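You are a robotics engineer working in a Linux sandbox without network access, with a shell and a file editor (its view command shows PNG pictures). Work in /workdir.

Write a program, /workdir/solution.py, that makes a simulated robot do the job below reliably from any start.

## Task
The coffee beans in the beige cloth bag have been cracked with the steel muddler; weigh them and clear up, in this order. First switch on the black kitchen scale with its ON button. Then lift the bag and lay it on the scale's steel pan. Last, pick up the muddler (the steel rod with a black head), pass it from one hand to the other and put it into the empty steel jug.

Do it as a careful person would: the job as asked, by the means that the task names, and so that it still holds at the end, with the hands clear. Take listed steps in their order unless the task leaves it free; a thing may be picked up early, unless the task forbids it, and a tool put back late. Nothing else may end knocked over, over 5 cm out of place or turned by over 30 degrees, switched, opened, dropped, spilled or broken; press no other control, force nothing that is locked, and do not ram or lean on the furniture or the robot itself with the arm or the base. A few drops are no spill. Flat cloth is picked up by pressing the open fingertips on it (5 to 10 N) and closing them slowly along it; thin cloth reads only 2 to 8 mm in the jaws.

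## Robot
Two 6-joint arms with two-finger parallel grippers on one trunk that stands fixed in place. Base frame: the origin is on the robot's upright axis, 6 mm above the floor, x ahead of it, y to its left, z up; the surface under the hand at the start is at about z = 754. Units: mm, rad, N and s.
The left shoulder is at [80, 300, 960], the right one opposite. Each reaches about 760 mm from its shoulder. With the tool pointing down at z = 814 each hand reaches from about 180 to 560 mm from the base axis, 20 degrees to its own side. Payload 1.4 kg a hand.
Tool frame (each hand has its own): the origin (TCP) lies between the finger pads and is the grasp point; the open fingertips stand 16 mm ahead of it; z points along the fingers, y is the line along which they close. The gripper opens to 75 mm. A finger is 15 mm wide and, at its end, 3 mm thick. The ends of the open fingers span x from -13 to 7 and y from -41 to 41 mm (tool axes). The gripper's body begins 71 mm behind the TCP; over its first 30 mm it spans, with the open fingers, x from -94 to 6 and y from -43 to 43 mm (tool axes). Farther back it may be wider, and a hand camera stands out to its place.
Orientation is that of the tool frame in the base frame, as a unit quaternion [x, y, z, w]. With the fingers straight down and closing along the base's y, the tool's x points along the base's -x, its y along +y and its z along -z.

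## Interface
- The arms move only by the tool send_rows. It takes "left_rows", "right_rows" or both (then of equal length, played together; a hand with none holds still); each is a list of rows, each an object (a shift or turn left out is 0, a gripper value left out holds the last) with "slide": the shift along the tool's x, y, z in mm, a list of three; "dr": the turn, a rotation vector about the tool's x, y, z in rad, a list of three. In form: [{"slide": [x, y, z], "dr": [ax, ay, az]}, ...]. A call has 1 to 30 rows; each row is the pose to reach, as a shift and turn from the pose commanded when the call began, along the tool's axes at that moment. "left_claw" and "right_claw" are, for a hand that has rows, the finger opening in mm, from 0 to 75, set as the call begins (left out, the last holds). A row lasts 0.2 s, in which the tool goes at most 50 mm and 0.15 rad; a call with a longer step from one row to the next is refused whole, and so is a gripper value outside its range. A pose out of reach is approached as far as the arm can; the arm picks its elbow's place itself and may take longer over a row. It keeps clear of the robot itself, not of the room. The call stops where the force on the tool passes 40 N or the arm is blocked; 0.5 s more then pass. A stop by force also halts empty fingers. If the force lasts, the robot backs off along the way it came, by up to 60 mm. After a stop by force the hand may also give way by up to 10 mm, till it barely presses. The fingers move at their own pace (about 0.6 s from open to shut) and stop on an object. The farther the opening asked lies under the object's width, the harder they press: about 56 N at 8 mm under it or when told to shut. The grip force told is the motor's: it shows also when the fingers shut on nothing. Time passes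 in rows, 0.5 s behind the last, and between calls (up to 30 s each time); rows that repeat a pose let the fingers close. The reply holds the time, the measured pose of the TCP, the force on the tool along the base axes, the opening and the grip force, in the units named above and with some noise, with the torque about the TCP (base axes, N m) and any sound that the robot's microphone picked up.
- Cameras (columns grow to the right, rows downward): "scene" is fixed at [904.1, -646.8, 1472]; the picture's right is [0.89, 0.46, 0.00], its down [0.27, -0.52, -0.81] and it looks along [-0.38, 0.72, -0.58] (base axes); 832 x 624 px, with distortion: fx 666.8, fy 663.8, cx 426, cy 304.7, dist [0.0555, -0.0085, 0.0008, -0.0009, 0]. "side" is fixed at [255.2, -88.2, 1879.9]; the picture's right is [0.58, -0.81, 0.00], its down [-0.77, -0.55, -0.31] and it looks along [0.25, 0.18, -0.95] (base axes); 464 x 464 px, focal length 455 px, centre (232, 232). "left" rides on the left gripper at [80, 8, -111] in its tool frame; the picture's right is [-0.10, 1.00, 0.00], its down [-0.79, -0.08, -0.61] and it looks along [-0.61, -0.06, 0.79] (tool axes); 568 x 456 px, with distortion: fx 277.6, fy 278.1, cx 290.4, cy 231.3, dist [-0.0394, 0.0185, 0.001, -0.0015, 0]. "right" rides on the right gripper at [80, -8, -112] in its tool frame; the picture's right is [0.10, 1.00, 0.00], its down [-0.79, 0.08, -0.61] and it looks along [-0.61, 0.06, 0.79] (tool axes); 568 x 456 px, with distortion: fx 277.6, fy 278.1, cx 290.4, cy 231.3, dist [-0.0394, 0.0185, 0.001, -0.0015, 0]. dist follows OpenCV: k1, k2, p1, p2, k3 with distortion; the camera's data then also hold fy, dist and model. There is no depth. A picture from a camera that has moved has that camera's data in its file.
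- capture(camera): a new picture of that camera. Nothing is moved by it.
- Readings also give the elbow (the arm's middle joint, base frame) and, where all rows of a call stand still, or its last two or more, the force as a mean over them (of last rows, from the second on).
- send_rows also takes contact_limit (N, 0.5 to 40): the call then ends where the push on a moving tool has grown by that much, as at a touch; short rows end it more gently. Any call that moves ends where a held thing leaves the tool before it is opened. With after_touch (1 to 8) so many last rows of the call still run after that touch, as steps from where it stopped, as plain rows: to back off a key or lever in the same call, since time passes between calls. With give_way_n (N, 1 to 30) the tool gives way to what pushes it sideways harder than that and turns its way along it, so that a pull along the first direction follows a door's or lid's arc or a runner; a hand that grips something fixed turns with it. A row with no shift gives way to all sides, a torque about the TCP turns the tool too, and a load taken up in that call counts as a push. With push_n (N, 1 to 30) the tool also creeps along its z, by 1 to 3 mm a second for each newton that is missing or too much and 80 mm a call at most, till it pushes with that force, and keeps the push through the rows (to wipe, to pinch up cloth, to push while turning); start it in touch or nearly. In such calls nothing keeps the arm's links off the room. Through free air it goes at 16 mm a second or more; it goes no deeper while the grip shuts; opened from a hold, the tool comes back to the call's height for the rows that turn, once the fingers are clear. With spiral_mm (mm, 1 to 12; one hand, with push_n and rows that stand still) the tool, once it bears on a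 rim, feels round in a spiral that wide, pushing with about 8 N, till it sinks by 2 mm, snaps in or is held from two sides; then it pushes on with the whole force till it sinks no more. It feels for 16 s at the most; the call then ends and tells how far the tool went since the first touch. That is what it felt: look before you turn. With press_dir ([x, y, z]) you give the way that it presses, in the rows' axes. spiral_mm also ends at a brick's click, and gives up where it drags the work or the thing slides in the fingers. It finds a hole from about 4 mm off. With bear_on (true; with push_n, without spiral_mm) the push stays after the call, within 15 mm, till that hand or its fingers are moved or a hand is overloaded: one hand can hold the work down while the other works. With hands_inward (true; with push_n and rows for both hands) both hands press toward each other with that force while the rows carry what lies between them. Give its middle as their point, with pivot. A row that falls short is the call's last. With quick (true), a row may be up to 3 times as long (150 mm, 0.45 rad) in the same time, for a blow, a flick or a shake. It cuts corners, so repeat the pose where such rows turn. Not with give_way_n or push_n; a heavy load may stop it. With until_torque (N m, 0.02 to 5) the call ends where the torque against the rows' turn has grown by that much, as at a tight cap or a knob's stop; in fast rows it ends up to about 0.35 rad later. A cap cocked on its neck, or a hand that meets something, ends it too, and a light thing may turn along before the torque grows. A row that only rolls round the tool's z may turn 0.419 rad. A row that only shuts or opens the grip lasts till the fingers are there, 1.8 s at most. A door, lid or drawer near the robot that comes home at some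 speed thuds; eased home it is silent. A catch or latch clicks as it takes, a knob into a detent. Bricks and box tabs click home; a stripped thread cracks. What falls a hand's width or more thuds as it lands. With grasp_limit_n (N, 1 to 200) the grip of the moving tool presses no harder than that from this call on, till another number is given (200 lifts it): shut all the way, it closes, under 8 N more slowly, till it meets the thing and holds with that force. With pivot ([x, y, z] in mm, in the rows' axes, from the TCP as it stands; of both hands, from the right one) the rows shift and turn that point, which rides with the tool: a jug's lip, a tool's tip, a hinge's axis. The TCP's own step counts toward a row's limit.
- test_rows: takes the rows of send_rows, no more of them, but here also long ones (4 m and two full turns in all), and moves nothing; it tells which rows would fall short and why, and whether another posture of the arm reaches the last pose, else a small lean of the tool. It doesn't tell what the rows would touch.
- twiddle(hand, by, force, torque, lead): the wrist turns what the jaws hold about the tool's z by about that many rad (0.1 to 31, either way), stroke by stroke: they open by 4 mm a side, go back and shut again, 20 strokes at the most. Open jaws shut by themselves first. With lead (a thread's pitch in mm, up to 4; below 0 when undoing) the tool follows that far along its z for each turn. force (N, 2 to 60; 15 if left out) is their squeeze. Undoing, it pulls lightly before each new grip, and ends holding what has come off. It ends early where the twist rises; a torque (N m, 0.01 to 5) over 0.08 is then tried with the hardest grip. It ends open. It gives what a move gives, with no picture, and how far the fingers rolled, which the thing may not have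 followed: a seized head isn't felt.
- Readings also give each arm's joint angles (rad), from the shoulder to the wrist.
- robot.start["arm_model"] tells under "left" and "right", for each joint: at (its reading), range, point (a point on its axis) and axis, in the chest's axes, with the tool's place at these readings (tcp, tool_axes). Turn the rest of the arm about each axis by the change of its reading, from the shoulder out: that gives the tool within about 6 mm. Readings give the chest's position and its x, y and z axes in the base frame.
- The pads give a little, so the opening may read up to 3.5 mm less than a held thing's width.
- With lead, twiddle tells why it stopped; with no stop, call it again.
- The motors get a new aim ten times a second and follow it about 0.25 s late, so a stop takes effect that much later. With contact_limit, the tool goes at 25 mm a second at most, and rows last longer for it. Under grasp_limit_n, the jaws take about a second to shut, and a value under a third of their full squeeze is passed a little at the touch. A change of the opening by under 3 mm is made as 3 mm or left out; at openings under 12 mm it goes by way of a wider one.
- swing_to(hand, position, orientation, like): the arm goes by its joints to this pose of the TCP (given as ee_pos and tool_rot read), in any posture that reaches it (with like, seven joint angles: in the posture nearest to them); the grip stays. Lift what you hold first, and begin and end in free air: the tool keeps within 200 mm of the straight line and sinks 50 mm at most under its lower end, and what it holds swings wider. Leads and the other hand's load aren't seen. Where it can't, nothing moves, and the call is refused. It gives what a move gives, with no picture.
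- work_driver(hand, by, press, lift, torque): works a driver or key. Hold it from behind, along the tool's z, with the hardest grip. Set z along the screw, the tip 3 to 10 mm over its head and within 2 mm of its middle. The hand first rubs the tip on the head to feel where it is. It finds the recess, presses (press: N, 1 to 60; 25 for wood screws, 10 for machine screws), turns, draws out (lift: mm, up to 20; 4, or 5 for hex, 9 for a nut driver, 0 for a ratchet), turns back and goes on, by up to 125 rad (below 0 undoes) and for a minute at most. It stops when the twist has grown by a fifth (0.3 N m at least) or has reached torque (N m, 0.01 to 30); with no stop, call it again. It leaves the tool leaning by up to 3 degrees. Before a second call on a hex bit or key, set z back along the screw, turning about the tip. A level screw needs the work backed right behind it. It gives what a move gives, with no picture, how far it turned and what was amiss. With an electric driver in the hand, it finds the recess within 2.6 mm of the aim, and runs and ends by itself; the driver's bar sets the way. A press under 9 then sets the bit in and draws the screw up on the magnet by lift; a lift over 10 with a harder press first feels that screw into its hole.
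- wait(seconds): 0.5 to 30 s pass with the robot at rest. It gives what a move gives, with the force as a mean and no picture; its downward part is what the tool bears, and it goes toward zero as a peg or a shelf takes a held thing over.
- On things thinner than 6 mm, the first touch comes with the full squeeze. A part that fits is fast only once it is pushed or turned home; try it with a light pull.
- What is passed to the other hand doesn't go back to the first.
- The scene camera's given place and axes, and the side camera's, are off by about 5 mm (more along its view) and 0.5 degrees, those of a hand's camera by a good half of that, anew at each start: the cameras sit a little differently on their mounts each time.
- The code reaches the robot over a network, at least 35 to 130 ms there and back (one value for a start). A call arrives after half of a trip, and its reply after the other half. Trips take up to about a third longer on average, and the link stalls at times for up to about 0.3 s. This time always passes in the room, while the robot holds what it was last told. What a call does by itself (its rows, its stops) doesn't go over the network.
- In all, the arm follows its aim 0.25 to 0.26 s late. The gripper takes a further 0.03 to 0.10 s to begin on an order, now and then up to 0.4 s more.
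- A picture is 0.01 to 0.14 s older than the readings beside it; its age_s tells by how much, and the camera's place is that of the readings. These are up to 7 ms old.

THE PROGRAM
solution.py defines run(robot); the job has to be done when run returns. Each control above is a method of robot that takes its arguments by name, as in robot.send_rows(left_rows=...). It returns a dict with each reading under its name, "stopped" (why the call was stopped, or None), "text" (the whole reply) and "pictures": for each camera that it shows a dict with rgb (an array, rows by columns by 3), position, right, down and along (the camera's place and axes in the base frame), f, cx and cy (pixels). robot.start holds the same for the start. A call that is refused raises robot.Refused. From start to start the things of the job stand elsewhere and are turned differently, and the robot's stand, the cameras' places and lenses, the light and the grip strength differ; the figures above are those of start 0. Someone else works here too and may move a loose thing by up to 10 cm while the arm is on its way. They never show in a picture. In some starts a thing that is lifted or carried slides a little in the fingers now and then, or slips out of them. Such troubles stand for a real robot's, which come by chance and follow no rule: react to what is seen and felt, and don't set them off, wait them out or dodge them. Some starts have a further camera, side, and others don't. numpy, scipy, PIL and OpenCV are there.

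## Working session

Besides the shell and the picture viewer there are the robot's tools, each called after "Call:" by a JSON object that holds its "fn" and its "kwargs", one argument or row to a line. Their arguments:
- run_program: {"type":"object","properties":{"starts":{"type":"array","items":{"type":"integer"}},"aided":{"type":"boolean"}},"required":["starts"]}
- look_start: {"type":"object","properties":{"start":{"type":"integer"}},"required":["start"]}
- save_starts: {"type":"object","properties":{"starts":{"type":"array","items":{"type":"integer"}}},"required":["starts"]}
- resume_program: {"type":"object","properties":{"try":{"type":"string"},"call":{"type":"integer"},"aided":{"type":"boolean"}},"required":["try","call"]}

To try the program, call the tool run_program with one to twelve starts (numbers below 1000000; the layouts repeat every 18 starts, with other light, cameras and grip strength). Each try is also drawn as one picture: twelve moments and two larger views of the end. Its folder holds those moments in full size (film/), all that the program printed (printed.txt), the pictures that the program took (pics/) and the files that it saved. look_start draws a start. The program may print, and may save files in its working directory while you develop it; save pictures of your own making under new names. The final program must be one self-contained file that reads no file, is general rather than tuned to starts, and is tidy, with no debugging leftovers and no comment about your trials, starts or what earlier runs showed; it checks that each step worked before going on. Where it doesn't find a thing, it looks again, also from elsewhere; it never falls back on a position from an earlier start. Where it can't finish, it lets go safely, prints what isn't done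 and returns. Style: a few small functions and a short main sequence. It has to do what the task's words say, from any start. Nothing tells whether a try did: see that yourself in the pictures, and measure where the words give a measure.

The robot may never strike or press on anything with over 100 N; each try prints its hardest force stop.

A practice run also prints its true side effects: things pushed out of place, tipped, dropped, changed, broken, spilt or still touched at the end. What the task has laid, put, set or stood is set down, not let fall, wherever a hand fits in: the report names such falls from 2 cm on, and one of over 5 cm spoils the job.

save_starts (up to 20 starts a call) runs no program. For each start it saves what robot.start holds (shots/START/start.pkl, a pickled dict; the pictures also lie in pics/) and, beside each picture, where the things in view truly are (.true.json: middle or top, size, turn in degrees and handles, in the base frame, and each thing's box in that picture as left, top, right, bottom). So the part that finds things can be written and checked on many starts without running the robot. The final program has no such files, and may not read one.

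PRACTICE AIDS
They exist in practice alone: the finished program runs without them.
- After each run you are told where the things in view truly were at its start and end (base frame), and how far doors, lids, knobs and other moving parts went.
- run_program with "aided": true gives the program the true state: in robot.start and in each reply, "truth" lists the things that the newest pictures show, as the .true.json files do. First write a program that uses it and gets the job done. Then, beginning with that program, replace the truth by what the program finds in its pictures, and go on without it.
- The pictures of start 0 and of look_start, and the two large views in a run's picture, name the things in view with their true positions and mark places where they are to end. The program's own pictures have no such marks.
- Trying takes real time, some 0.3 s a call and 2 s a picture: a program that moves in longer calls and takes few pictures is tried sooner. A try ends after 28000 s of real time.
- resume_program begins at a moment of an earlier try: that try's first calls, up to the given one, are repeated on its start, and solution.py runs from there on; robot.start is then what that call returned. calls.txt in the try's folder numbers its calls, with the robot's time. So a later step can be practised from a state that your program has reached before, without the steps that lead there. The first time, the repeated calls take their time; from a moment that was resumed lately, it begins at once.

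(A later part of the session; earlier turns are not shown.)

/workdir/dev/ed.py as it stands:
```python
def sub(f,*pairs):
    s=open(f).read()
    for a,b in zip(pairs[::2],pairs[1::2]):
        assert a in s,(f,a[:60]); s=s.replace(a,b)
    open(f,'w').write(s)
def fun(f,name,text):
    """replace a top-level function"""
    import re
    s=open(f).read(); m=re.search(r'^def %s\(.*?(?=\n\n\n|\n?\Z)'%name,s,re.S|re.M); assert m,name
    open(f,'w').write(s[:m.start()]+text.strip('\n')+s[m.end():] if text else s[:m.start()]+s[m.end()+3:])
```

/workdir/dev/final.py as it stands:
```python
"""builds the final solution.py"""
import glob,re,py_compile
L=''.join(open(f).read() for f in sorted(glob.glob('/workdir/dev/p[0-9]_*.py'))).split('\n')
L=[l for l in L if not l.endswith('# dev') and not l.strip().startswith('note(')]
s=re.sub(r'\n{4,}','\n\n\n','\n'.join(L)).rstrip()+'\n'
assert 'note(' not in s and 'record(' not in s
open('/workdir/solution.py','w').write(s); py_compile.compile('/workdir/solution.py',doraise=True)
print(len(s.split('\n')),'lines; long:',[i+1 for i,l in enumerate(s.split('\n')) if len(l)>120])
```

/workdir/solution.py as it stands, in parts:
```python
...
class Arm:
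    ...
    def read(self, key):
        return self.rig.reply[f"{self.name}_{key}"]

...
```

```bash
cd /workdir && sed -n 420,870p solution.py
```

```text
        slopes, search = (slopes * across).sum(-1), np.arange(-reach, reach + 0.1, 0.25)
        contrast = steps(np.exp(image), pixels + search[:, None, None] * across, across, 0.7)
        best = contrast.argmax(0)
        seen = (best > 0) & (best < len(search) - 1) & (contrast.max(0) > 8)
        wanted, miss = search[best] + offset @ slopes, search[best]
        for _ in range(6):
            weight = seen / (1 + (miss / (reach / 5))**2) / 0.6**2
            information = np.eye(len(mean)) + slopes * weight @ slopes.T
            offset = np.linalg.solve(information, slopes * weight @ wanted)
            miss = wanted - offset @ slopes
    share = np.mean(seen & (np.abs(miss) < 1))
    return mean + root @ offset, root @ np.linalg.solve(information, root.T), share, length(offset)


def fit_scale(rig, view, guess=None):
    """Fit the scale in a picture, afresh if there is a new guess at its pose.

    That tells where it is, and how the camera and its arm are off."""
    def model(errors):
        return SCALE_MARKS, np.linalg.inv(standing(*errors[SLOTS["scale"]])) @ view.frame(errors)

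    def forget(slots, values, spreads):
        errors[slots], doubt[slots], doubt[:, slots] = values, 0, 0
        doubt[slots, slots] = np.square(spreads)

    errors, doubt = rig.errors.copy(), rig.doubt.copy()
    if guess is not None:
        forget(np.r_[SLOTS["scale"]][[0, 1, 3]], guess[[0, 1, 3]], [15, 15, 0.08])
    errors, doubt, share, surprise = fit_edges(view, model, errors, doubt)
    if share < 0.5 or surprise > 6:
        return False
    forget(np.r_[SLOTS["jitter"]], 0, JITTER)
    rig.errors, rig.doubt = errors, doubt
    rig.found["scale"] = errors[SLOTS["scale"]] - [0, 0, PAN_HEIGHT, 0]
    return True


RED, BLUE, CYAN, COOLNESS, REDNESS = (1, 0, 0), (0, 0, 1), (0, 0.5, 0.5), (-1, 0, 1), (1, -1, 0)
HUES = np.float32([(1, -1, 0), (0, 1, -1)]).T


def more(step):
    return lambda difference: difference / step


def less(step):
    return more(-step)


def unlike(step):
    return lambda difference: np.abs(difference) / step


def alike(step):
    return lambda difference: 2 - np.abs(difference) / step


def arc(radius, start, end):
    angles = np.radians(np.linspace(start, end, 17))
    return (radius * np.c_[np.cos(angles), np.sin(angles)]).tolist()


# A sketch is a list of strokes: a line seen from above, its height over the thing's foot, the colour mix to
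# look at, the offsets to its left to compare with, and how the line should differ from what lies there.
STEEL_HALF = [([(120, 0), (160, 0)], 14, CYAN, [-24, 24], more(0.5)),
              ([(160, 0), (200, 0)], 14, CYAN, [-24, 24], more(0.5)),
              ([(120, 0), (200, 0)], 14, COOLNESS, [-24, 24], more(0.2)),
              ([(200, -4), (200, 4)], 14, CYAN, [-28, -45], more(0.4)),
              ([(130, 26), (235, 26), (235, -26), (130, -26)], 8, CYAN, [18], alike(0.12)),
              ([(130, 26), (235, 26), (235, -26), (130, -26)], 8, COOLNESS, [18], alike(0.05)),
              ([(130, 26), (235, 26)], 8, REDNESS, [-52, -70], alike(0.03))]
SKETCHES = {
    "scale": [([(-50, -60), (55, -62), (62, 55), (-50, 60)], 24, BLUE, [-28], more(0.5)),
              ([(-86, -55), (-86, 55)], 18, RED, [-25], less(0.9)),
              ([(-85, -67), (-126, -64), (-126, 64), (-85, 67)], 18, RED, [28], less(0.2)),
              ([(-55, -50), (55, -50), (55, 50), (-55, 50)], 24, BLUE, [70], alike(0.15)),
              ([(-108, -16), (-108, 16)], 18, BLUE, [-20, 20], more(0.25))],
    "muddler": [*STEEL_HALF,
                ([(75, 0), (120, 0)], 14, CYAN, [-20, 20], more(0.45)),
                ([(33, 0), (75, 0)], 14, CYAN, [-20, 20], more(0.45)),
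                ([(8, 0), (20, 0)], 14, COOLNESS, [-21, 21], more(0.2)),
                ([(8, 0), (20, 0)], 14, RED, [-21, 21], less(0.1)),
                ([(18, -6), (18, 6)], 20, RED, [-17], less(0.7)),
                ([(60, 21), (200, 21)], 8, CYAN, [-42, 16], alike(0.14))],
    "shaft": [*STEEL_HALF,
              ([(75, 0), (120, 0)], 14, CYAN, [-20, 20], more(0.45)),
              ([(203, -6), (203, 6)], 18, CYAN, [-13], more(0.8))],
    "jug": [(arc(26, -160, 160), 111, COOLNESS, [-19], more(0.15)),
            ([(-44, -3)] + arc(35, -135, -15), 111, BLUE, [-5, 4], more(0.22)),
            (arc(35, 15, 135) + [(-44, 3)], 111, BLUE, [-5, 4], more(0.22)),
            ([(44, 0), (58, 0)], 98, BLUE, [-16, 16], more(0.5))],
    "bag": [([(12, 76), (19, 45), (22, 0), (20, -22), (14, -38)], 17, GREY, [-9, 9], less(0.15)),
            ([(-18, 66), (-30, 45), (-44, 20), (-54, 2)], 15, GREY, [-8, 8], less(0.12)),
            ([(22, 81), (35, 62), (48, 44)], 17, GREY, [-7, 7], less(0.12)),
            ([(-30, 73), (-60, 56), (-75, 15), (-72, -20), (-50, -55), (-15, -68)], 3, GREY, [-8, 8], less(0.08)),
            ([(0, 120), (-25, 132), (-60, 135)], 0, BLUE, [-30, 30], more(0.4))],
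}


def cloth_hue(view, pose):
    patch = place(standing(*pose), np.stack(grid(range(-25, 25), range(-25, 25), [15]), -1))
    return np.nanmedian(sample(view.image @ HUES, view.pixels([patch])), (0, 1))


def crumpled_bag(hue):
    """A sketch of the bag that holds when its creases have changed: a pouch of this hue, and the pale tail."""
    def cloth(image):
        return np.maximum(1 - length(cv2.blur(np.nan_to_num(image) @ HUES, (5, 5)) - hue) / 0.11, 0)

    return [(arc(48, 140, 215), 12, cloth, [-36], more(0.5)),
            (arc(52, 215, 290), 12, cloth, [-36], more(0.5)),
            ([(48, -35), (48, 45)], 12, cloth, [-36], more(0.5)),
            (arc(22, 150, 400), 15, cloth, [-85], more(0.5)),
            ([(8, 118), (-22, 130), (-62, 128)], 10, BLUE, [-32, 105], more(0.5))]


def pairs(line, offsets):
    """Points along a line, each with a point to its side."""
    line = np.array(line, float)
    way = np.r_[0, np.cumsum(length(np.diff(line, axis=0)))]
    stops = np.linspace(1, way[-1] - 1, int(np.clip(way[-1] / 9, 2, 10)))
    ahead, behind = (np.stack([np.interp(stops + step, way, axis) for axis in line.T], -1) for step in (1, -1))
    points, left = (ahead + behind) / 2, unit(ahead - behind)[:, ::-1] * [-1, 1]
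    return np.vstack([np.stack([points, points + offset * left], 1) for offset in offsets])


def likeness(view, sketch, middle, span, step, headings):
    """How well (1 at best) a sketch fits, for each heading and each place of a level grid round a middle."""
    count, faults = 2 * int(span / step) + 1, 0
    for line, height, mix, offsets, test in sketch:
        points = pairs(line, offsets)
        border = int(length(points).max() / step) + 2
        ticks = (np.arange(count + 2 * border) - border - count // 2) * step
        ground = np.stack(np.meshgrid(ticks, ticks, [0.0], indexing="ij"), -1)[:, :, 0] + middle
        tone = sample(view.tone(mix, 0.5), view.pixels(ground + [0, 0, height]))
        tone = cv2.GaussianBlur(tone, (0, 0), min(np.abs(offsets).min() / 4, 3) / step)
        scores = np.zeros((len(headings), count, count), np.float32)
        for score, heading in zip(scores, headings):
            for (i, j), (k, m) in np.round(points @ turn(Z, heading)[:2, :2].T / step).astype(int) + border:
                difference = tone[i:i + count, j:j + count] - tone[k:k + count, m:m + count]
                score += cv2.patchNaNs(test(difference)).clip(-1, 1)
        faults = faults + (1 - scores / len(points))**2 / len(sketch)
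    return 1 - np.sqrt(faults), ground[border:-border, border:-border]


def pinpoint(view, sketch, pose):
    """The score and the middle of the well-fitting poses near a rough one."""
    headings = pose[3] + np.linspace(-15, 15, 11) / size(sketch)
    scores, places = likeness(view, sketch, pose[:3], 12, 1.5, headings)
    weights = np.exp((scores - scores.max()) / 0.02)
    weights /= weights.sum()
    return scores.max(), np.r_[np.tensordot(weights.sum(0), places, 2), weights.sum((1, 2)) @ headings]


def size(sketch):
    return max(length(np.array(stroke[0])).max() for stroke in sketch)


def spot(view, sketch, middle, span):
    """The few poses (x, y, z, heading) round a middle at which a sketch fits best, with their scores."""
    headings = np.linspace(0, 2 * np.pi, int(size(sketch) / 2), endpoint=False)
    scores, places = likeness(view, sketch, middle, span, 2.1 + size(sketch) * span / 60000, headings)
    best = []
    for _ in range(4):
        k, i, j = np.unravel_index(scores.argmax(), scores.shape)
        best.append(pinpoint(view, sketch, np.r_[places[i, j], headings[k]]))
        scores[:, length(places - places[i, j]) < 30] = -1
    return sorted(best, key=lambda fit: -fit[0])


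# ---------------------------------------------------------------- moving about

POSTS = {  # upright cylinders that cover a thing: x, y, radius, height
    "scale": [(0, 0, 92, 24), (-70, 0, 88, 24)],
    "jug": [(0, 0, 46, 112), (52, 0, 32, 108)],
    "filled jug": [(0, 0, 85, 215)],
    "bag": [(0, 0, 130, -6), (0, 0, 75, 18), (-30, 120, 55, 5)],
    "muddler": [(x, 0, 24, 26) for x in (15, 60, 105, 150, 195)],
}
TRUNK = [(60, 300, 1020, 58), (60, -300, 1020, 58), (-30, 0, 2000, 45)]  # the shoulders and the mast: x, y, top, radius


def posts(name, pose):
    x, y, radius, height = np.transpose(POSTS[name])
    return np.c_[place(standing(*pose), np.c_[x, y, height]), radius]


def gaps(arm, joints, ignore=(), touching=slice(0)):
    """Room (mm) between the arm and the nearest thing known to be there; some of its balls may touch the work."""
    rig, other = arm.rig, arm.rig.other(arm)
    centres, radii = arm.balls(joints)
    x, y, z = np.moveaxis(centres, -1, 0)

    def off(cylinders):
        return [np.maximum(np.hypot(x - at_x, y - at_y) - radius, z - top) for at_x, at_y, top, radius in cylinders]

    things = [post for name, pose in rig.found.items() if name not in ignore for post in posts(name, pose)]
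    room = np.min([z - rig.table, *off(things)], 0)
    room[..., touching] = np.inf
    bar = np.max([x - BAR_FRONT, z - BAR_HIGH, BAR_LOW - z, np.abs(y) - BAR_END], 0)
    room = np.minimum(room, np.min([bar, *off(TRUNK)], 0) - rig.margin)
    if "arm" not in ignore:
        for centre, radius in zip(*other.balls(other.command)):
            room = np.minimum(room, length(centres - centre) - radius)
    return (room - radii).min(-1)


def headroom(arm, joints):
    """Height of the arm over the table, less an allowance for tall clutter away from the things that were found."""
    centres, radii = arm.balls(joints)
    away = np.full(centres.shape[:-1], np.inf)
    for x, y, _, radius in arm.rig.explored:
        away = np.minimum(away, np.hypot(centres[..., X] - x, centres[..., Y] - y) - radius)
    return (centres[..., Z] - radii - np.clip(1.2 * (away + radii - 100), 0, 120)).min(-1) - arm.rig.table


def strain(joints):
    """Grows as a posture nears the limits of the joints."""
    return (((2 * joints - JOINT_LOW - JOINT_HIGH) / (JOINT_HIGH - JOINT_LOW))**6).sum(-1)


def weigh_plans(arm, stages, cost, room=25, ignore=(), touching=slice(0)):
    """Joint angles for tool frames (stage by plan), and each plan's cost with its strain and lack of room."""
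    joints = arm.solve(np.array(stages))
    possible = np.isfinite(joints).all((0, 2))
    free = gaps(arm, joints[:, possible], ignore, touching).min(0)
    extra = np.full(len(possible), np.inf)
    extra[possible] = np.where(free > 0, 3 * np.maximum(1 - free / room, 0)**2, np.inf)
    extra[possible] += 0.5 * strain(joints[:, possible]).max(0)
    return joints, cost + extra


def cheapest(joints, cost):
    if not np.isfinite(cost.min()):
        raise Trouble("out of reach")
    return joints[:, np.argmin(cost)]


def travel(arm, goal):
    """Go to joint angles by a short way that stays high and clear of things."""
    if np.allclose(arm.command, goal):
        return
    part, random, best = np.linspace(0, 1, 25)[:, None, None], np.random.default_rng(0), np.zeros((2, 1, 6))
    for spread in (0.5, 0.25, 0.1):
        detours = best + random.normal(size=(2, 150, 6)) * np.linspace(0, spread, 150)[:, None]
        ways = arm.command + part * (goal - arm.command) + np.sin(np.pi * part) * detours[0]
        ways += np.sin(2 * np.pi * part) * detours[1] / 3
        free, height = gaps(arm, ways), headroom(arm, ways)
        tips = where(links(arm.side, ways)[-1])
        from_end = np.minimum(length(tips - tips[0]), length(tips - tips[-1]))
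        tight = (np.minimum(35, free[[0, -1]].min() + 0.2 * from_end) - free).max(0)
        low = (np.minimum(CRUISE, height[[0, -1]].min() + 0.7 * from_end) - height).max(0)
        beyond = ((ways < JOINT_LOW - 0.1) | (ways > JOINT_HIGH + 0.1))[1:].any((0, 2))
        long = length(np.diff(tips, axis=0)).sum(0) / 8 + 10 * length(np.diff(ways, axis=0)).sum(0)
        choice = np.argmin(4 * tight + low + long + 1000 * beyond)
        best = detours[:, [choice]]
    arm.follow(*ways[3::3, choice], pace=0.6 if len(arm.load) else 1.0)


def park(arm):
    """Take an empty hand out of the way."""
    if not arm.carrying:
        travel(arm, PARK * [arm.side, 1, 1, 1, 1, 1])


def rise(arm, stages):
    """Go back up through those of the stages that the hand has passed."""
    nearest = length(where(links(arm.side, stages)[-1]) - where(arm.told())).argmin()
    arm.follow(*stages[nearest::-1], pace=0.3)


def bearing(arm, point):
    return np.arctan2(point[Y] - 300 * arm.side, point[X] - 60)


def reach(arm, point):
    return np.hypot(point[Y] - 300 * arm.side, point[X] - 60)


def by_fingertips(frames):
    """Tool frames whose fingertips have their lowest edge where these frames have their origin."""
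    return frames @ shift(0.5 + 6 * np.tanh(frames[..., Z, X] / 0.3), 0, -FINGERTIP[Z])


def outline(sketch, pose):
    """The points that have to be in view for a sketch to fit."""
    return place(standing(*pose), [(*point, height) for line, height, _, offsets, _ in sketch
                                   for point in pairs(line, offsets).reshape(-1, 2)[::3]])


def behind_bar(eyes, points):
    """For each eye, the share of the points that the crossbar hides from it."""
    rays = eyes[:, None] - points
    heights = np.linspace(BAR_LOW, BAR_HIGH, 4)[:, None, None]
    x, y, _ = np.moveaxis(points + rays * ((heights - points[:, Z]) / rays[..., Z])[..., None], -1, 0)
    return ((x < BAR_FRONT + 5) & (np.abs(y) < BAR_END + 5)).any(0).mean(1)


def viewpoints(arm, points, distance=280, side=(0, 0, 1)):
    """Postures from which the hand's camera has some points in view, clear of its fingers and load, with costs."""
    aside, dip, roll, far, off_centre = grid(
        np.linspace(-0.9, 0.9, 5), np.linspace(0.4, 2, 9), np.linspace(-1.5, 1.5, 7),
        [0.7, 0.85, 1, 1.2, 1.4, 1.7, 2.1, 2.7], [-0.4, 0, 0.4])
    sight = where(arm.mount) + (distance * far)[:, None] * unit(where(shift(-0.25, off_centre, 0.97)))
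    target = points.mean(0)
    tools = shift(*target) @ pointing(bearing(arm, target) + aside, dip, roll) @ shift(*-sight.T)
    eyes = tools @ arm.mount
    right, down, depth = place(np.linalg.inv(eyes), points).T
    outside = np.maximum(np.abs(down / depth + 0.46) - 0.3, np.abs(right / depth) - 0.9).clip(0).max(0)
    facing = unit(where(eyes) - target) @ side
    cost = (0.3 * aside**2 + 0.1 * roll**2 + 3 * (1 / facing.clip(0.01) - 1) + 2 * np.abs(far - 1)
            + 12 * outside + 12 * behind_bar(where(eyes), points) + (reach(arm, where(tools).T) - 500).clip(0) / 40
            + np.where(off_centre, 0.3, 10 * bool(arm.carrying)))
    joints, cost = weigh_plans(arm, [tools], cost, room=40)
    if arm.stale:
        cost += (3 - 2 * length(joints - np.array(arm.stale)[:, None]).min(0)).clip(0)
    return joints, np.where(headroom(arm, joints[0]) > 160, cost, np.inf)


# ---------------------------------------------------------------- finding the things

SURE = {"scale": 0.6, "muddler": 0.72, "jug": 0.6, "bag": 0.52}  # least likeness at which a thing counts as seen


def sightings(rig, name, arms):
    """Scored guesses at a thing's pose: first from the fixed cameras, then from one hand's picture after another."""
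    sketch = STEEL_HALF if name == "muddler" else rig.sketches[name]  # the crossbar may hide the muddler's head
    for arm in rig.arms.values():
        park(arm)
    yield [fit for camera in rig.fixed for fit in spot(rig.look(camera), sketch, [500, 0, rig.level(name)], 850)]
    for out, swing in zip(*grid([280, 560], [0.3, -0.7, 1.3])):
        for arm in arms:
            target = np.array([60 + out * np.cos(swing), (300 + out * np.sin(swing)) * arm.side, rig.level(name)])
            view = look_at(arm, target[None], 460)
            yield spot(view, sketch, target, 450)[:1]


def hints(rig, name, arms):
    """Where to look closely for a thing: twice where it was last, then at the best few guesses from each picture."""
    if name in rig.found:
        yield from [rig.found[name]] * 2
    for fits in sightings(rig, name, arms):
        tried = []
        for score, pose in sorted(fits, key=lambda fit: -fit[0]):
            if score > SURE[name] - 0.1 and len(tried) < 3 and all(length(pose[:2] - old) > 70 for old in tried):
                tried.append(pose[:2])
                yield pose


def best_eye(arms, points):
    """The arm whose camera gets the best view of some points; None if none gets a fair one."""
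    costs = {arm: viewpoints(arm, points)[1].min() for arm in arms}
    return min(costs, key=costs.get) if min(costs.values()) < 12 else None


def look_at(arm, points, *how):
    park(arm.rig.other(arm))
    travel(arm, cheapest(*viewpoints(arm, points, *how))[0])
    return arm.rig.look(arm.name)


def measure(rig, view, name, hint):
    """The score and the exact pose of a thing that a close picture shows near a hint."""
    sketch = rig.sketches[name]
    score, pose = spot(view, sketch, [*hint[:2], rig.level(name)], max(200, size(sketch) + 60))[0]
    if name == "muddler" and behind_bar(where(view.frame())[None], place(standing(*pose), [(15, 0, 14)])):
        shaft_score, pose = spot(view, SKETCHES["shaft"], pose[:3], 25)[0]
        score = (score + shaft_score) / 2
    if name == "scale" and score > SURE[name] - 0.15:
        return (1, rig.found["scale"]) if fit_scale(rig, view, pose) else (0, pose)
    return score, pose


def locate(rig, name, arm=None):
    """Find a thing, and measure it with the camera of this hand or else of the better placed one.

    A middling likeness counts only where a look from another side agrees with it."""
    arms = [arm] if arm else rig.arms.values()
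    for pose in hints(rig, name, arms):
        for look in range(4):
            hint, points = pose, outline(rig.sketches[name], pose)
            arm = best_eye(arms, points)
            if not arm or reach(arm, hint) > 950:
                break
            view = look_at(arm, points)
            score, pose = measure(rig, view, name, hint)
            arm.stale.append(arm.command)
            if score < SURE[name]:
                break
            if length((pose - hint)[:2]) < (40 if score > SURE[name] + 0.12 else 12 if look else 0):
                rig.found[name], rig.explored = pose, np.vstack([rig.explored, posts(name, pose)])
                rig.doubted.discard(name)
                for arm in rig.arms.values():
                    arm.stale.clear()
                return view
    raise Trouble(f"the {name} is not to be seen")


def sight_rod(arm, view):
    """Correct the hold on the muddler by how far it has pivoted between the fingers, and return that angle.

    The mirror-like rod shows as a strip with edges at its sides, streaks along it and no edges across it."""
    pivots, grip = np.radians(np.arange(-22, 22.1, 0.5)), where(np.linalg.inv(arm.held))[X]
    free = np.arange(grip + 30, MUDDLER_LENGTH - 15, 3) if grip < MUDDLER_LENGTH / 2 else np.arange(15, grip - 30, 3)
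    axes = place(arm.tool() @ turn(Y, pivots) @ arm.held, where(shift(free)))[:, :, None]
    sideways = unit(np.cross(axes[:, -1:] - axes[:, :1], axes - where(view.frame())))
    image = cv2.GaussianBlur(view.image, (0, 0), 0.7)
    strips = np.array([sample(image, pixels) for pixels in view.pixels(axes + np.arange(-21, 22)[:, None] * sideways)])
    across, along = (step / (length(step) + 0.15)[..., None] for step in map(
        np.nan_to_num, (strips[:, :, 2:] - strips[:, :, :-2], np.diff(strips[:, :, 1:-1], axis=1))))
    offsets = np.arange(-7, 8)
    off_axis = np.abs(np.arange(-20, 21)[:, None] - offsets)
    edges = length(across).mean(1) @ np.exp(-(off_axis - 11.7)**2 / 2) / 4.9
    streaks = (length(across.mean(1)) - 1.5 * length(along).mean(1)) @ (off_axis < 14) / 27
    scores = (edges + streaks - offsets**2 / 1000).max(1)
    pivot = pivots[scores.argmax()] if scores.max() > 0.2 else 0
    arm.hold("muddler", arm.tool() @ turn(Y, pivot) @ arm.held)
    return pivot


def check_in_place(rig, name):
    """Raise the alarm where a camera shows that a thing has been moved; once at most for each camera."""
    for camera in [*rig.fixed, *rig.arms]:
        view = rig.look(camera)
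        score, pose = spot(view, rig.sketches[name], rig.found[name][:3], 130)[0]
        clearly = score > max(SURE[name], pinpoint(view, rig.sketches[name], rig.found[name])[0] + 0.05) + 0.05
        if clearly and 20 < length((pose - rig.found[name])[:2]) < 130 and (camera, name) not in rig.alarms:
            rig.alarms.add((camera, name))
            rig.doubted.add(name)
            raise Trouble(f"the {name} seems to have been moved")


def come_down(arm, name, stages, force):
    """Go down on a thing through the stages, from the first, and bear on it with a force."""
    try:
        check_in_place(arm.rig, name)
        for before, goal in zip(stages, stages[1:-1]):
            arm.follow(arm.command + goal - before, pace=0.3)
            arm.settle(goal)
        check_in_place(arm.rig, name)
        arm.follow(arm.command + arm.leaning(stages[-1], force) - stages[-2], pace=0.2)
    except Trouble:
        rise(arm, stages)
        raise


def approach(arm, name, plans):
    """Bring the hand to the first stage of the best plan for a thing. Returns all its stages."""
    if name in arm.rig.doubted:
        locate(arm.rig, name, arm)
    stages = cheapest(*plans(arm, standing(*arm.rig.found[name])))
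```

```bash
cd /workdir && sed -n 870,1290p solution.py
```

```text
    stages = cheapest(*plans(arm, standing(*arm.rig.found[name])))
    travel(arm, stages[0])
    return stages


# ---------------------------------------------------------------- the scale

def get_bearings(rig):
    locate(rig, "scale")
    for arm in rig.arms.values():
        calibrate(arm)
        park(arm)
    for camera in rig.fixed:
        fit_scale(rig, rig.look(camera))
    for name in ("jug", "muddler", "bag"):
        locate(rig, name)


def calibrate(arm):
    """Learn how an arm's readings are off, by looking at the scale from four very different postures."""
    good, points = 0, posts("scale", arm.rig.found["scale"])[:, :3]
    for _ in range(9):
        good += fit_scale(arm.rig, look_at(arm, points, 330))
        arm.stale.append(arm.command)
        if good == 4:
            arm.stale.clear()
            return
    raise Trouble(f"the {arm.name} camera does not make out the scale")


def display_lit(rig, view):
    points = place(standing(*rig.found["scale"]), np.stack(grid(range(-116, -100), range(-20, 21), [18]), -1))
    if behind_bar(where(view.frame())[None], points) > 0.1:
        view = look_at(best_eye(rig.arms.values(), points - [20, 0, 0]) or view.arm, points - [20, 0, 0])
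    field, digits = np.percentile(sample(view.tone(GREY, 0.5), view.pixels([points])), [50, 97])
    if np.isnan(field):
        raise Trouble("the display is out of sight")
    return digits - field > 0.2


def button_plans(arm, scale):
    button = where(scale @ shift(*ON_BUTTON) @ shift(z=PAN_HEIGHT))
    aside, dip, roll = grid(np.linspace(-0.9, 0.9, 7), np.linspace(0.9, 2.3, 15), np.linspace(-1.5, 1.5, 7))
    tools = by_fingertips(shift(*button) @ pointing(bearing(arm, button) + aside, dip, roll))
    cost = 3 * (dip - 1.45)**2 + 0.2 * aside**2 + 0.1 * roll**2
    return weigh_plans(arm, [shift(z=up) @ tools for up in (110, 30, 4, 0)], cost, ignore=["scale"], touching=TIPS)


def switch_on(rig):
    """Press ON, a little harder each time, till the display is lit."""
    arm = min(rig.arms.values(), key=lambda arm: button_plans(arm, standing(*rig.found["scale"]))[1].min())
    arm.grip(0)
    while not display_lit(rig, locate(rig, "scale", arm)):
        if not rig.presses:
            raise Trouble("the display stays dark")
        stages = approach(arm, "scale", button_plans)
        come_down(arm, "scale", stages, rig.presses[0])
        del rig.presses[0]
        rise(arm, stages)


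# ---------------------------------------------------------------- the bag

BAG_PINCH, BAG_MIDDLE = np.array([-6, 14, 18]), np.array([-2, 34, 0])
BAG_SEAT = np.array([-6, 42, 0])  # goes on the pan's middle, so that the tail does not droop onto the table


def pinch_plans(arm, bag):
    middle = where(bag @ shift(*BAG_PINCH))
    short, aside, dip = grid(np.arange(0, 60, 3), np.linspace(-0.6, 0.6, 9), np.radians(np.arange(26, 95, 2)))
    ahead = shift(*middle) @ turn(Z, bearing(arm, middle))
    stages = [by_fingertips(ahead @ shift(-short - back, 0, up) @ pointing(aside, dip))
              for up, back in ((150, 40), (90, 15), (45, 0), (10, 0), (-5, 0))]
    cost = (short / 25)**2 + aside**2 + 4 * (dip - 1.1)**2
    return weigh_plans(arm, stages, cost, room=15, touching=FINGERS)


def off_bar(bag):
    """Room between the crossbar and a bag that has this frame."""
    return (place(bag, LOADS["bag"][:, :3])[..., X] - LOADS["bag"][:, 3]).min(-1) - BAR_FRONT


def laying_plans(arm, scale):
    """Ways to lay the bag so that little of it hangs over the pan's edge, and least over the display."""
    ahead, spin, tilt = grid([0, 8, 16], np.radians(np.arange(0, 360, 5)), np.radians(np.arange(0, 45, 3)))
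    bags = shift(ahead) @ scale @ shift(z=PAN_HEIGHT + 1) @ turn(Z, spin) @ shift(*-BAG_SEAT)
    tools = bags @ np.linalg.inv(arm.held) @ shift(*FINGERTIP) @ turn(Y, tilt) @ shift(*-FINGERTIP)
    parts = place(np.linalg.inv(scale) @ bags, LOADS["bag"][:, :3])[..., :2]
    overhang = length((np.abs(parts) - 50).clip(0)) + 2.5 * (-parts[..., X] - 58).clip(0)
    cost = (tilt / 0.35)**2 + (ahead / 12)**2 + ((overhang / 90)**2).sum(1) + (3 - off_bar(bags) / 8).clip(0)**2
    stages = [shift(z=up) @ tools for up in (130, 75, 35, 0)]
    cost = weigh_plans(arm, stages[:-1], cost, room=12, ignore=["scale"])[1]
    return weigh_plans(arm, stages, cost, ignore=["scale"], touching=LOAD)


def beyond_fingertips(arm, inward=0):
    """The log colour that the hand's camera sees where a pinched cloth hangs, or so far in between the fingers."""
    view, (y, ahead) = arm.rig.look(arm.name), np.meshgrid(np.arange(-20, 21), np.arange(3, 12))
    patch = FINGERTIP + np.stack([ahead - inward, y, ahead], -1)
    return np.nanmedian(sample(view.image, view.pixels(patch, arm.mount)), (0, 1))


def pinch_bag(arm):
    rig, bag = arm.rig, arm.rig.found["bag"]
    arm.grip(75)
    stages = approach(arm, "bag", pinch_plans)
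    come_down(arm, "bag", stages, 9)
    rig.sketches["bag"] = crumpled_bag(rig.cloth)
    arm.grip(0)
    bag[Z] = place(arm.tool(), [FINGERTIP])[0, Z] - BAG_PINCH[Z]
    arm.hold("bag", standing(*bag))
    rig.origin = place(arm.tool(), arm.load[:, :3]).mean(0)
    rise(arm, stages)
    if arm.read("finger_gap") < 0.5 and length(beyond_fingertips(arm) @ HUES - rig.cloth) > 0.28:
        arm.follow(*stages, pace=0.3)
        arm.release()
        arm.grip(75)
        rise(arm, stages)
        raise Trouble("the bag did not come up")


def watch_scale(arm):
    """Have this hand's camera look at the scale from the side, so that the hanging bag does not hide it."""
    scale = arm.rig.found["scale"]
    side = unit([150, 500 * arm.side, scale[Z]] - scale[:3])
    look_at(arm, outline(SKETCHES["scale"], scale), 380, unit(side + [0, 0, 1]))


def lay_bag(arm):
    """Lay the bag on the pan, and knead it off a fingertip where it has caught on one."""
    approach(arm, "scale", laying_plans)
    watch_scale(arm.rig.other(arm))
    stages = approach(arm, "scale", laying_plans)
    held = beyond_fingertips(arm)
    come_down(arm, "scale", stages, 4)
    arm.release()
    for again in range(3):
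        if again:
            arm.follow(stages[-1], arm.leaning(stages[-1], 8), pace=0.25)
        arm.grip(40)
        arm.grip(72)
        rise(arm, stages[1:])
        change = beyond_fingertips(arm, 30 if arm.tool()[Z, Z] < -0.85 else 0) - held
        if length(change @ HUES) > 0.06 or abs(change.mean()) > 0.25:
            break
    rise(arm, stages)


def bag_on_pan(rig):
    view = locate(rig, "bag", rig.bag_arm)
    if rig.cloth is None:
        rig.cloth = cloth_hue(view, rig.found["bag"])
    bag = standing(*rig.found["bag"])
    return length(where(bag @ shift(*BAG_MIDDLE))[:2] - rig.found["scale"][:2]) < 33 and off_bar(bag) > 0


def weigh_bag(rig):
    arm = rig.bag_arm = rig.bag_arm or min(rig.arms.values(), key=lambda arm: reach(arm, rig.found["bag"]))
    if not arm.carrying:
        if bag_on_pan(rig):
            return
        pinch_bag(arm)
    lay_bag(arm)
    if not bag_on_pan(rig):
        raise Trouble("the bag lies off the middle of the pan")


# ---------------------------------------------------------------- the muddler

def rod_grips(places):
    """Grips from above on the lying muddler: how far from its head, at what dip, and the tool's frame in its own."""
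    along, flip, dip = grid(places, [0, np.pi], np.radians(np.arange(40, 121, 5)))
    return along, dip, by_fingertips(shift(along, 0, 1) @ pointing(flip, dip))


def weigh_grips(arm, tools, cost):
    return weigh_plans(arm, [shift(z=up) @ tools for up in (120, 40, 5, 0)], cost, room=15, ignore=["muddler", "arm"],
                       touching=TIPS)


def picking_plans(arm, muddler):
    """Grips near one end that leave the other free, for the other hand or, once it has been passed, for the jug."""
    passed = arm is arm.rig.taker
    along, dip, grips = rod_grips([150, 170] if passed else np.arange(35, 81, 5))
    if passed:
        jug, holds = standing(*arm.rig.found["jug"]), np.linalg.inv(grips) @ shift(z=12.5)
        cost = np.array([jug_plans(arm, jug, held)[1].min() for held in holds])
    else:
        x, _, z = np.moveaxis(place(grips, BODY[:, :3]), -1, 0)
        free = (np.hypot(np.maximum(175 - x, 0), z - 12) - BODY[:, 3]).min(1)
        cost = ((along - 72) / 25)**2 + (np.maximum(60 - free, 0) / 20)**2
    return weigh_grips(arm, muddler @ grips, cost + 2 * (dip - 1.35)**2)


def drawing_plans(arm, muddler, way):
    """Grips that are good both where the muddler lies and so far on along its length."""
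    along, dip, grips = rod_grips(np.arange(45, 166, 10))
    cost = weigh_grips(arm, muddler @ shift(way) @ grips, ((along - 105) / 50)**2 + 2 * (dip - 1.45)**2)[1]
    return weigh_grips(arm, muddler @ grips, cost)


def lifting_plans(arm):
    """Ways up that, where need be, first draw the load out from under the crossbar."""
    way, far = grid(np.radians(np.arange(0, 360, 30)), np.array([0, 25, 50, 75, 100]))
    stages = np.array([shift(far * np.cos(way), far * np.sin(way), up) @ arm.tool() for up in (3, 35, 75, 120)])
    return arm.solve(stages, slack=0.1), weigh_plans(arm, stages[1:], far / 100, room=20)[1]


def end_grip(slant):
    """The tool's frame in the muddler's, gripping the free end at a slant to the rod."""
    return shift(172) @ turn(Y, -np.pi / 2 - slant) @ shift(z=-3)


def jug_plans(arm, jug, held=None):
    """Ways into the jug for the muddler as it is held or, when planning ahead, as it would be."""
    held, ignore = (arm.held, []) if held is None else (held, ["arm"])
    circle = np.radians(np.arange(0, 360, 20))
    way, lean, spin = grid(circle, np.radians([8, 14, 20]), circle)
    tools = [jug @ turn(Z, way) @ shift(out * np.tan(lean), 0, up) @ turn(Y, -np.pi / 2 - lean) @ turn(X, spin)
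             @ np.linalg.inv(held) for up, out in ((165, 0), (135, 0), (95, 0), (20, 48), (8, 55))]
    return weigh_plans(arm, tools, ((lean - 0.26) / 0.15)**2, ignore=ignore, touching=LOAD)


def grips_rod(arm):
    return 15 < arm.read("finger_gap") < 30


def grasp_muddler(arm, plans):
    arm.grip(65)
    stages = approach(arm, "muddler", plans)
    come_down(arm, "muddler", stages, 1)
    arm.grip(0)
    if not grips_rod(arm):
        arm.grip(65)
        rise(arm, stages)
        raise Trouble("the muddler is not between the fingers")
    arm.hold("muddler", standing(*arm.rig.found["muddler"]) @ shift(z=12.5))
    arm.rig.origin = place(arm.tool(), arm.load[:, :3]).mean(0)


def draw_muddler(arm, way):
    """Carry the muddler a little way along its length, just clear of the table, and let go of it there."""
    grasp_muddler(arm, lambda arm, muddler: drawing_plans(arm, muddler, way))
    moves = shift(way * np.array([0, 1, 1, 1, 1]), 0, [3, 3, 0, 40, 120])
    stages = arm.solve(arm.tool() @ arm.held @ moves @ np.linalg.inv(arm.held), slack=0.1)
    arm.follow(*stages[:2], arm.leaning(stages[2], 2), pace=0.2)
    arm.release()
    arm.grip(65)
    arm.follow(*stages[3:], pace=0.3)


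def pick_muddler(rig):
    """Pick it up with the hand that is worse placed for the jug, unless it has been passed over already."""
    locate(rig, "muddler")
    arm = rig.taker or min(rig.arms.values(),
                           key=lambda arm: reach(arm, rig.found["muddler"]) - reach(arm, rig.found["jug"]))
    locate(rig, "jug", rig.taker or rig.other(arm))
    while not arm.carrying:
        locate(rig, "muddler", arm)
        muddler = standing(*rig.found["muddler"])
        costs = {way: picking_plans(arm, muddler @ shift(way))[1].min() + abs(way) / 35 for way in (0, -70, 70)}
        way = min(costs, key=costs.get)
        if way:
            draw_muddler(arm, way)
        else:
            grasp_muddler(arm, picking_plans)
    arm.follow(*cheapest(*lifting_plans(arm)), pace=0.3)
    return arm


def plan_meeting(giver, taker, backs):
    """The giver's posture for the hand-over, and the taker's grip in the muddler's frame."""
    rig, jug = giver.rig, standing(*giver.rig.found["jug"])
    slant = min(np.radians([15, 30, 45, 60]),
                key=lambda slant: jug_plans(taker, jug, np.linalg.inv(end_grip(slant)))[1].min() + slant)
    x, y, up, heading, dip, roll = grid([300, 370, 440, 510], [-140, -70, 0, 70, 140], [130, 180, 230],
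                                        np.linspace(-0.4, 1.8, 7) * taker.side, np.linspace(-0.2, 1.3, 6),
                                        np.linspace(-1.5, 1.5, 7))
    offers = shift(x, y, rig.table + up) @ pointing(heading, dip, roll)
    rods = offers @ giver.held
    cost = 2 * (1 - rods[:, Z, X]) + up / 150 + (length((where(offers) - rig.explored.mean(0)[:3])[:, :2]) / 200)**2
    (offering,), cost = weigh_plans(giver, [offers], cost, room=40, ignore=["arm"])
    index, spin = grid(np.argsort(cost)[:1500], np.radians([-130, -110, -90, -70, -50, 50, 70, 90, 110, 130]))
    grips = turn(X, spin) @ end_grip(slant)
    taking, cost = weigh_plans(taker, [rods[index] @ grips @ back for back in backs],
                               cost[index] + 3 * np.cos(spin)**2, room=35, ignore=["arm"])
    best = np.argsort(cost)[:1500]
    (given, radii), (taken, others) = giver.balls(offering[index[best]], 60), taker.balls(taking[-1, best], 60)
    apart = length(given[:, :, None] - taken[:, None]) - radii[:, None] - others
    apart = np.delete(apart, LOAD, 1).min((1, 2))
    cost = np.nan_to_num(cost[best] + (np.maximum(20 - apart, 0) / 10)**2, nan=np.inf, posinf=np.inf)
    if not np.isfinite(cost.min()):
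        raise Trouble("the hands cannot meet")
    choice = best[np.argmin(cost)]
    return offering[index[choice]], grips[choice]


def hand_over(giver):
    rig, taker, backs = giver.rig, giver.rig.other(giver), shift(z=[-90, -45, 0])
    offering, grip = plan_meeting(giver, taker, backs)
    park(taker)
    travel(giver, offering)
    giver.settle(offering, within=4)
    taker.grip(62)
    travel(taker, taker.solve(giver.frames(offering)[-1] @ giver.held @ grip @ backs[0], slack=0.1))
    pivot = sight_rod(giver, rig.look(taker.name))
    stages = taker.solve(giver.tool() @ giver.held @ grip @ backs, slack=0.1)
    if abs(pivot) > 0.12 or np.isnan(stages).any():
        raise Trouble("the muddler has turned in the fingers")
    taker.settle(stages[0])
    taker.follow(*stages[1:], pace=0.3)
    taker.settle(stages[-1])
    taker.grip(0)
    if not grips_rod(taker):
        taker.grip(62)
        rise(taker, stages)
        set_down(giver)
        raise Trouble("the other hand missed the muddler")
    taker.hold("muddler", giver.tool() @ giver.held)
    rig.taker = taker
    giver.release()
    giver.grip(60)
    back_off(giver, 60)
    park(giver)


def back_off(arm, distance):
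    """Draw the open hand back along its fingers, as far of the way as the arm can."""
    way = arm.solve(arm.tool() @ shift(z=-np.linspace(0, distance, 9)[1:]), slack=0.1)
    way = way[np.isfinite(way).all(1)]
    arm.follow(arm.command, *way)


def watch_rod(arm):
    """Have the other hand's camera look from the side at how the muddler hangs over the jug. Returns that view."""
    other, tool = arm.rig.other(arm), arm.tool()
    if not grips_rod(arm):
        raise Trouble(f"the {arm.release()} is no longer in the hand")
    across = tool[:3, Y] * np.sign(tool[:3, Y] @ ([400, 300 * other.side, 1000] - where(tool)))
    points = np.vstack([place(tool, arm.load[:-1, :3]), outline(SKETCHES["jug"], arm.rig.found["jug"])[::8]])
    view = look_at(other, points, 320, unit(across + [0, 0, 0.6]))
    sight_rod(arm, view)
    return view


def stands_in_jug(before, after, jug):
    """Whether two pictures from one place differ by about a rod's width just over the jug's rim."""
    sideways = unit(np.cross(where(before.frame()) - jug, [0, 0, 1]))
    points = [[jug + aside * sideways + [0, 0, up] for aside in range(-60, 60)] for up in range(120, 146)]
    old, new = (sample(cv2.GaussianBlur(view.image, (0, 0), 1), view.pixels(points)) for view in (before, after))
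    return np.median((length(new - old) > 0.2).sum(1)) > 8


def put_away(rig):
    arm = next((arm for arm in rig.arms.values() if arm.carrying), None) or pick_muddler(rig)
    if not rig.taker:
        hand_over(arm)
    arm = rig.taker
    approach(arm, "jug", jug_plans)
    empty = watch_rod(arm)
    stages = approach(arm, "jug", jug_plans)
    come_down(arm, "jug", stages, 3)
    if where(arm.tool() @ arm.held)[Z] - rig.table > 60:
        rise(arm, stages)
        locate(rig, "jug", arm)
        raise Trouble("the muddler did not go into the jug")
    arm.follow(arm.joints(), pace=0.3)
    arm.release()
    arm.grip(65)
    rig.found["filled jug"] = rig.found["jug"]
    back_off(arm, 80)
    park(arm)
    if not stands_in_jug(empty, rig.look(empty.name), rig.found["jug"][:3]):
        raise Trouble("the muddler is not to be seen in the jug")


# ---------------------------------------------------------------- the job

def set_down(arm):
    """Lay what the hand carries on free ground among the things, near where it was and as flat as the hand can."""
    rig, things = arm.rig, np.array(list(arm.rig.found.values()))
    thing, part, aside, dip, roll = grid(range(len(things)), np.linspace(0, 0.8, 5), np.linspace(-1.2, 1.2, 9),
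                                         np.linspace(0.1, 1.9, 16), np.linspace(-2, 2, 13))
    away = part * (things[thing, :2] - rig.origin[:2]).T
    tools = shift(*away) @ pointing(bearing(arm, rig.origin) + aside, dip, roll) @ shift(*-arm.load[:, :3].mean(0))
    droop = -place(tools, arm.load[:, :3])[..., Z].min(1)
    stages = [shift(*rig.origin) @ shift(z=droop + up) @ tools for up in (120, 40, 8)]
    cost = droop / 10 + length(away.T) / (5 if arm.carrying == "bag" else 200)
    stages = cheapest(*weigh_plans(arm, stages, cost, room=8))
    park(rig.other(arm))
    travel(arm, stages[0])
    arm.follow(*stages[1:], arm.leaning(stages[-1], 2), pace=0.2)
    arm.release()
    arm.grip(60)
    rise(arm, stages)


def attempt(step, subject, tries):
    for _ in range(tries):
        try:
            step(subject)
            return True
        except Trouble as trouble:
            print(f"{step.__name__}: {trouble}")
    return False


def run(robot):
    rig = Rig(robot)
    steps = [(get_bearings, "find the things"), (switch_on, "switch the scale on"),
             (weigh_bag, "lay the bag on the pan"), (put_away, "pass the muddler over and put it into the jug")]
    while steps and attempt(steps[0][0], rig, 7):
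        del steps[0]
    for arm in rig.arms.values():
        if arm.carrying:
            attempt(set_down, arm, 2)
        attempt(park, arm, 2)
    print("Not done: " + "; ".join(text for _, text in steps) if steps else "Done.")
```

```bash
cd /workdir/dev && python3 - <<'E'
import sys; sys.path.insert(0,'/workdir/dev')
from ed import *
fun('p4_find.py','unlike','')
E
python3 final.py && python3 - <<'E'
import ast,re,collections
s=open('/workdir/solution.py').read()
t=ast.parse(s)
names=set()
for n in ast.walk(t):
    if isinstance(n,(ast.FunctionDef,ast.ClassDef)): names.add(n.name)
    if isinstance(n,ast.Name) and isinstance(n.ctx,ast.Store): names.add(n.id)
    if isinstance(n,ast.Attribute) and isinstance(n.ctx,ast.Store): names.add(n.attr)
for n in sorted(names):
    c=len(re.findall(r'\b'+n+r'\b',s))
    if c<2: print('unused',n)
# locals unused
for f in ast.walk(t):
    if isinstance(f,ast.FunctionDef):
        st={n.id for n in ast.walk(f) if isinstance(n,ast.Name) and isinstance(n.ctx,ast.Store)}|{a.arg for a in f.args.args}
        ld={n.id for n in ast.walk(f) if isinstance(n,ast.Name) and isinstance(n.ctx,ast.Load)}
        u=st-ld-{'_','self'}
        if u: print(f.name,u)
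E
diff /workdir/out/final_v1.py /workdir/solution.py; cp /workdir/solution.py /workdir/out/final_v2.py
```

```text
1284 lines; long: []
unused run
likeness {'score'}
469,472d468
< def unlike(step):
<     return lambda difference: np.abs(difference) / step
< 
< 
```

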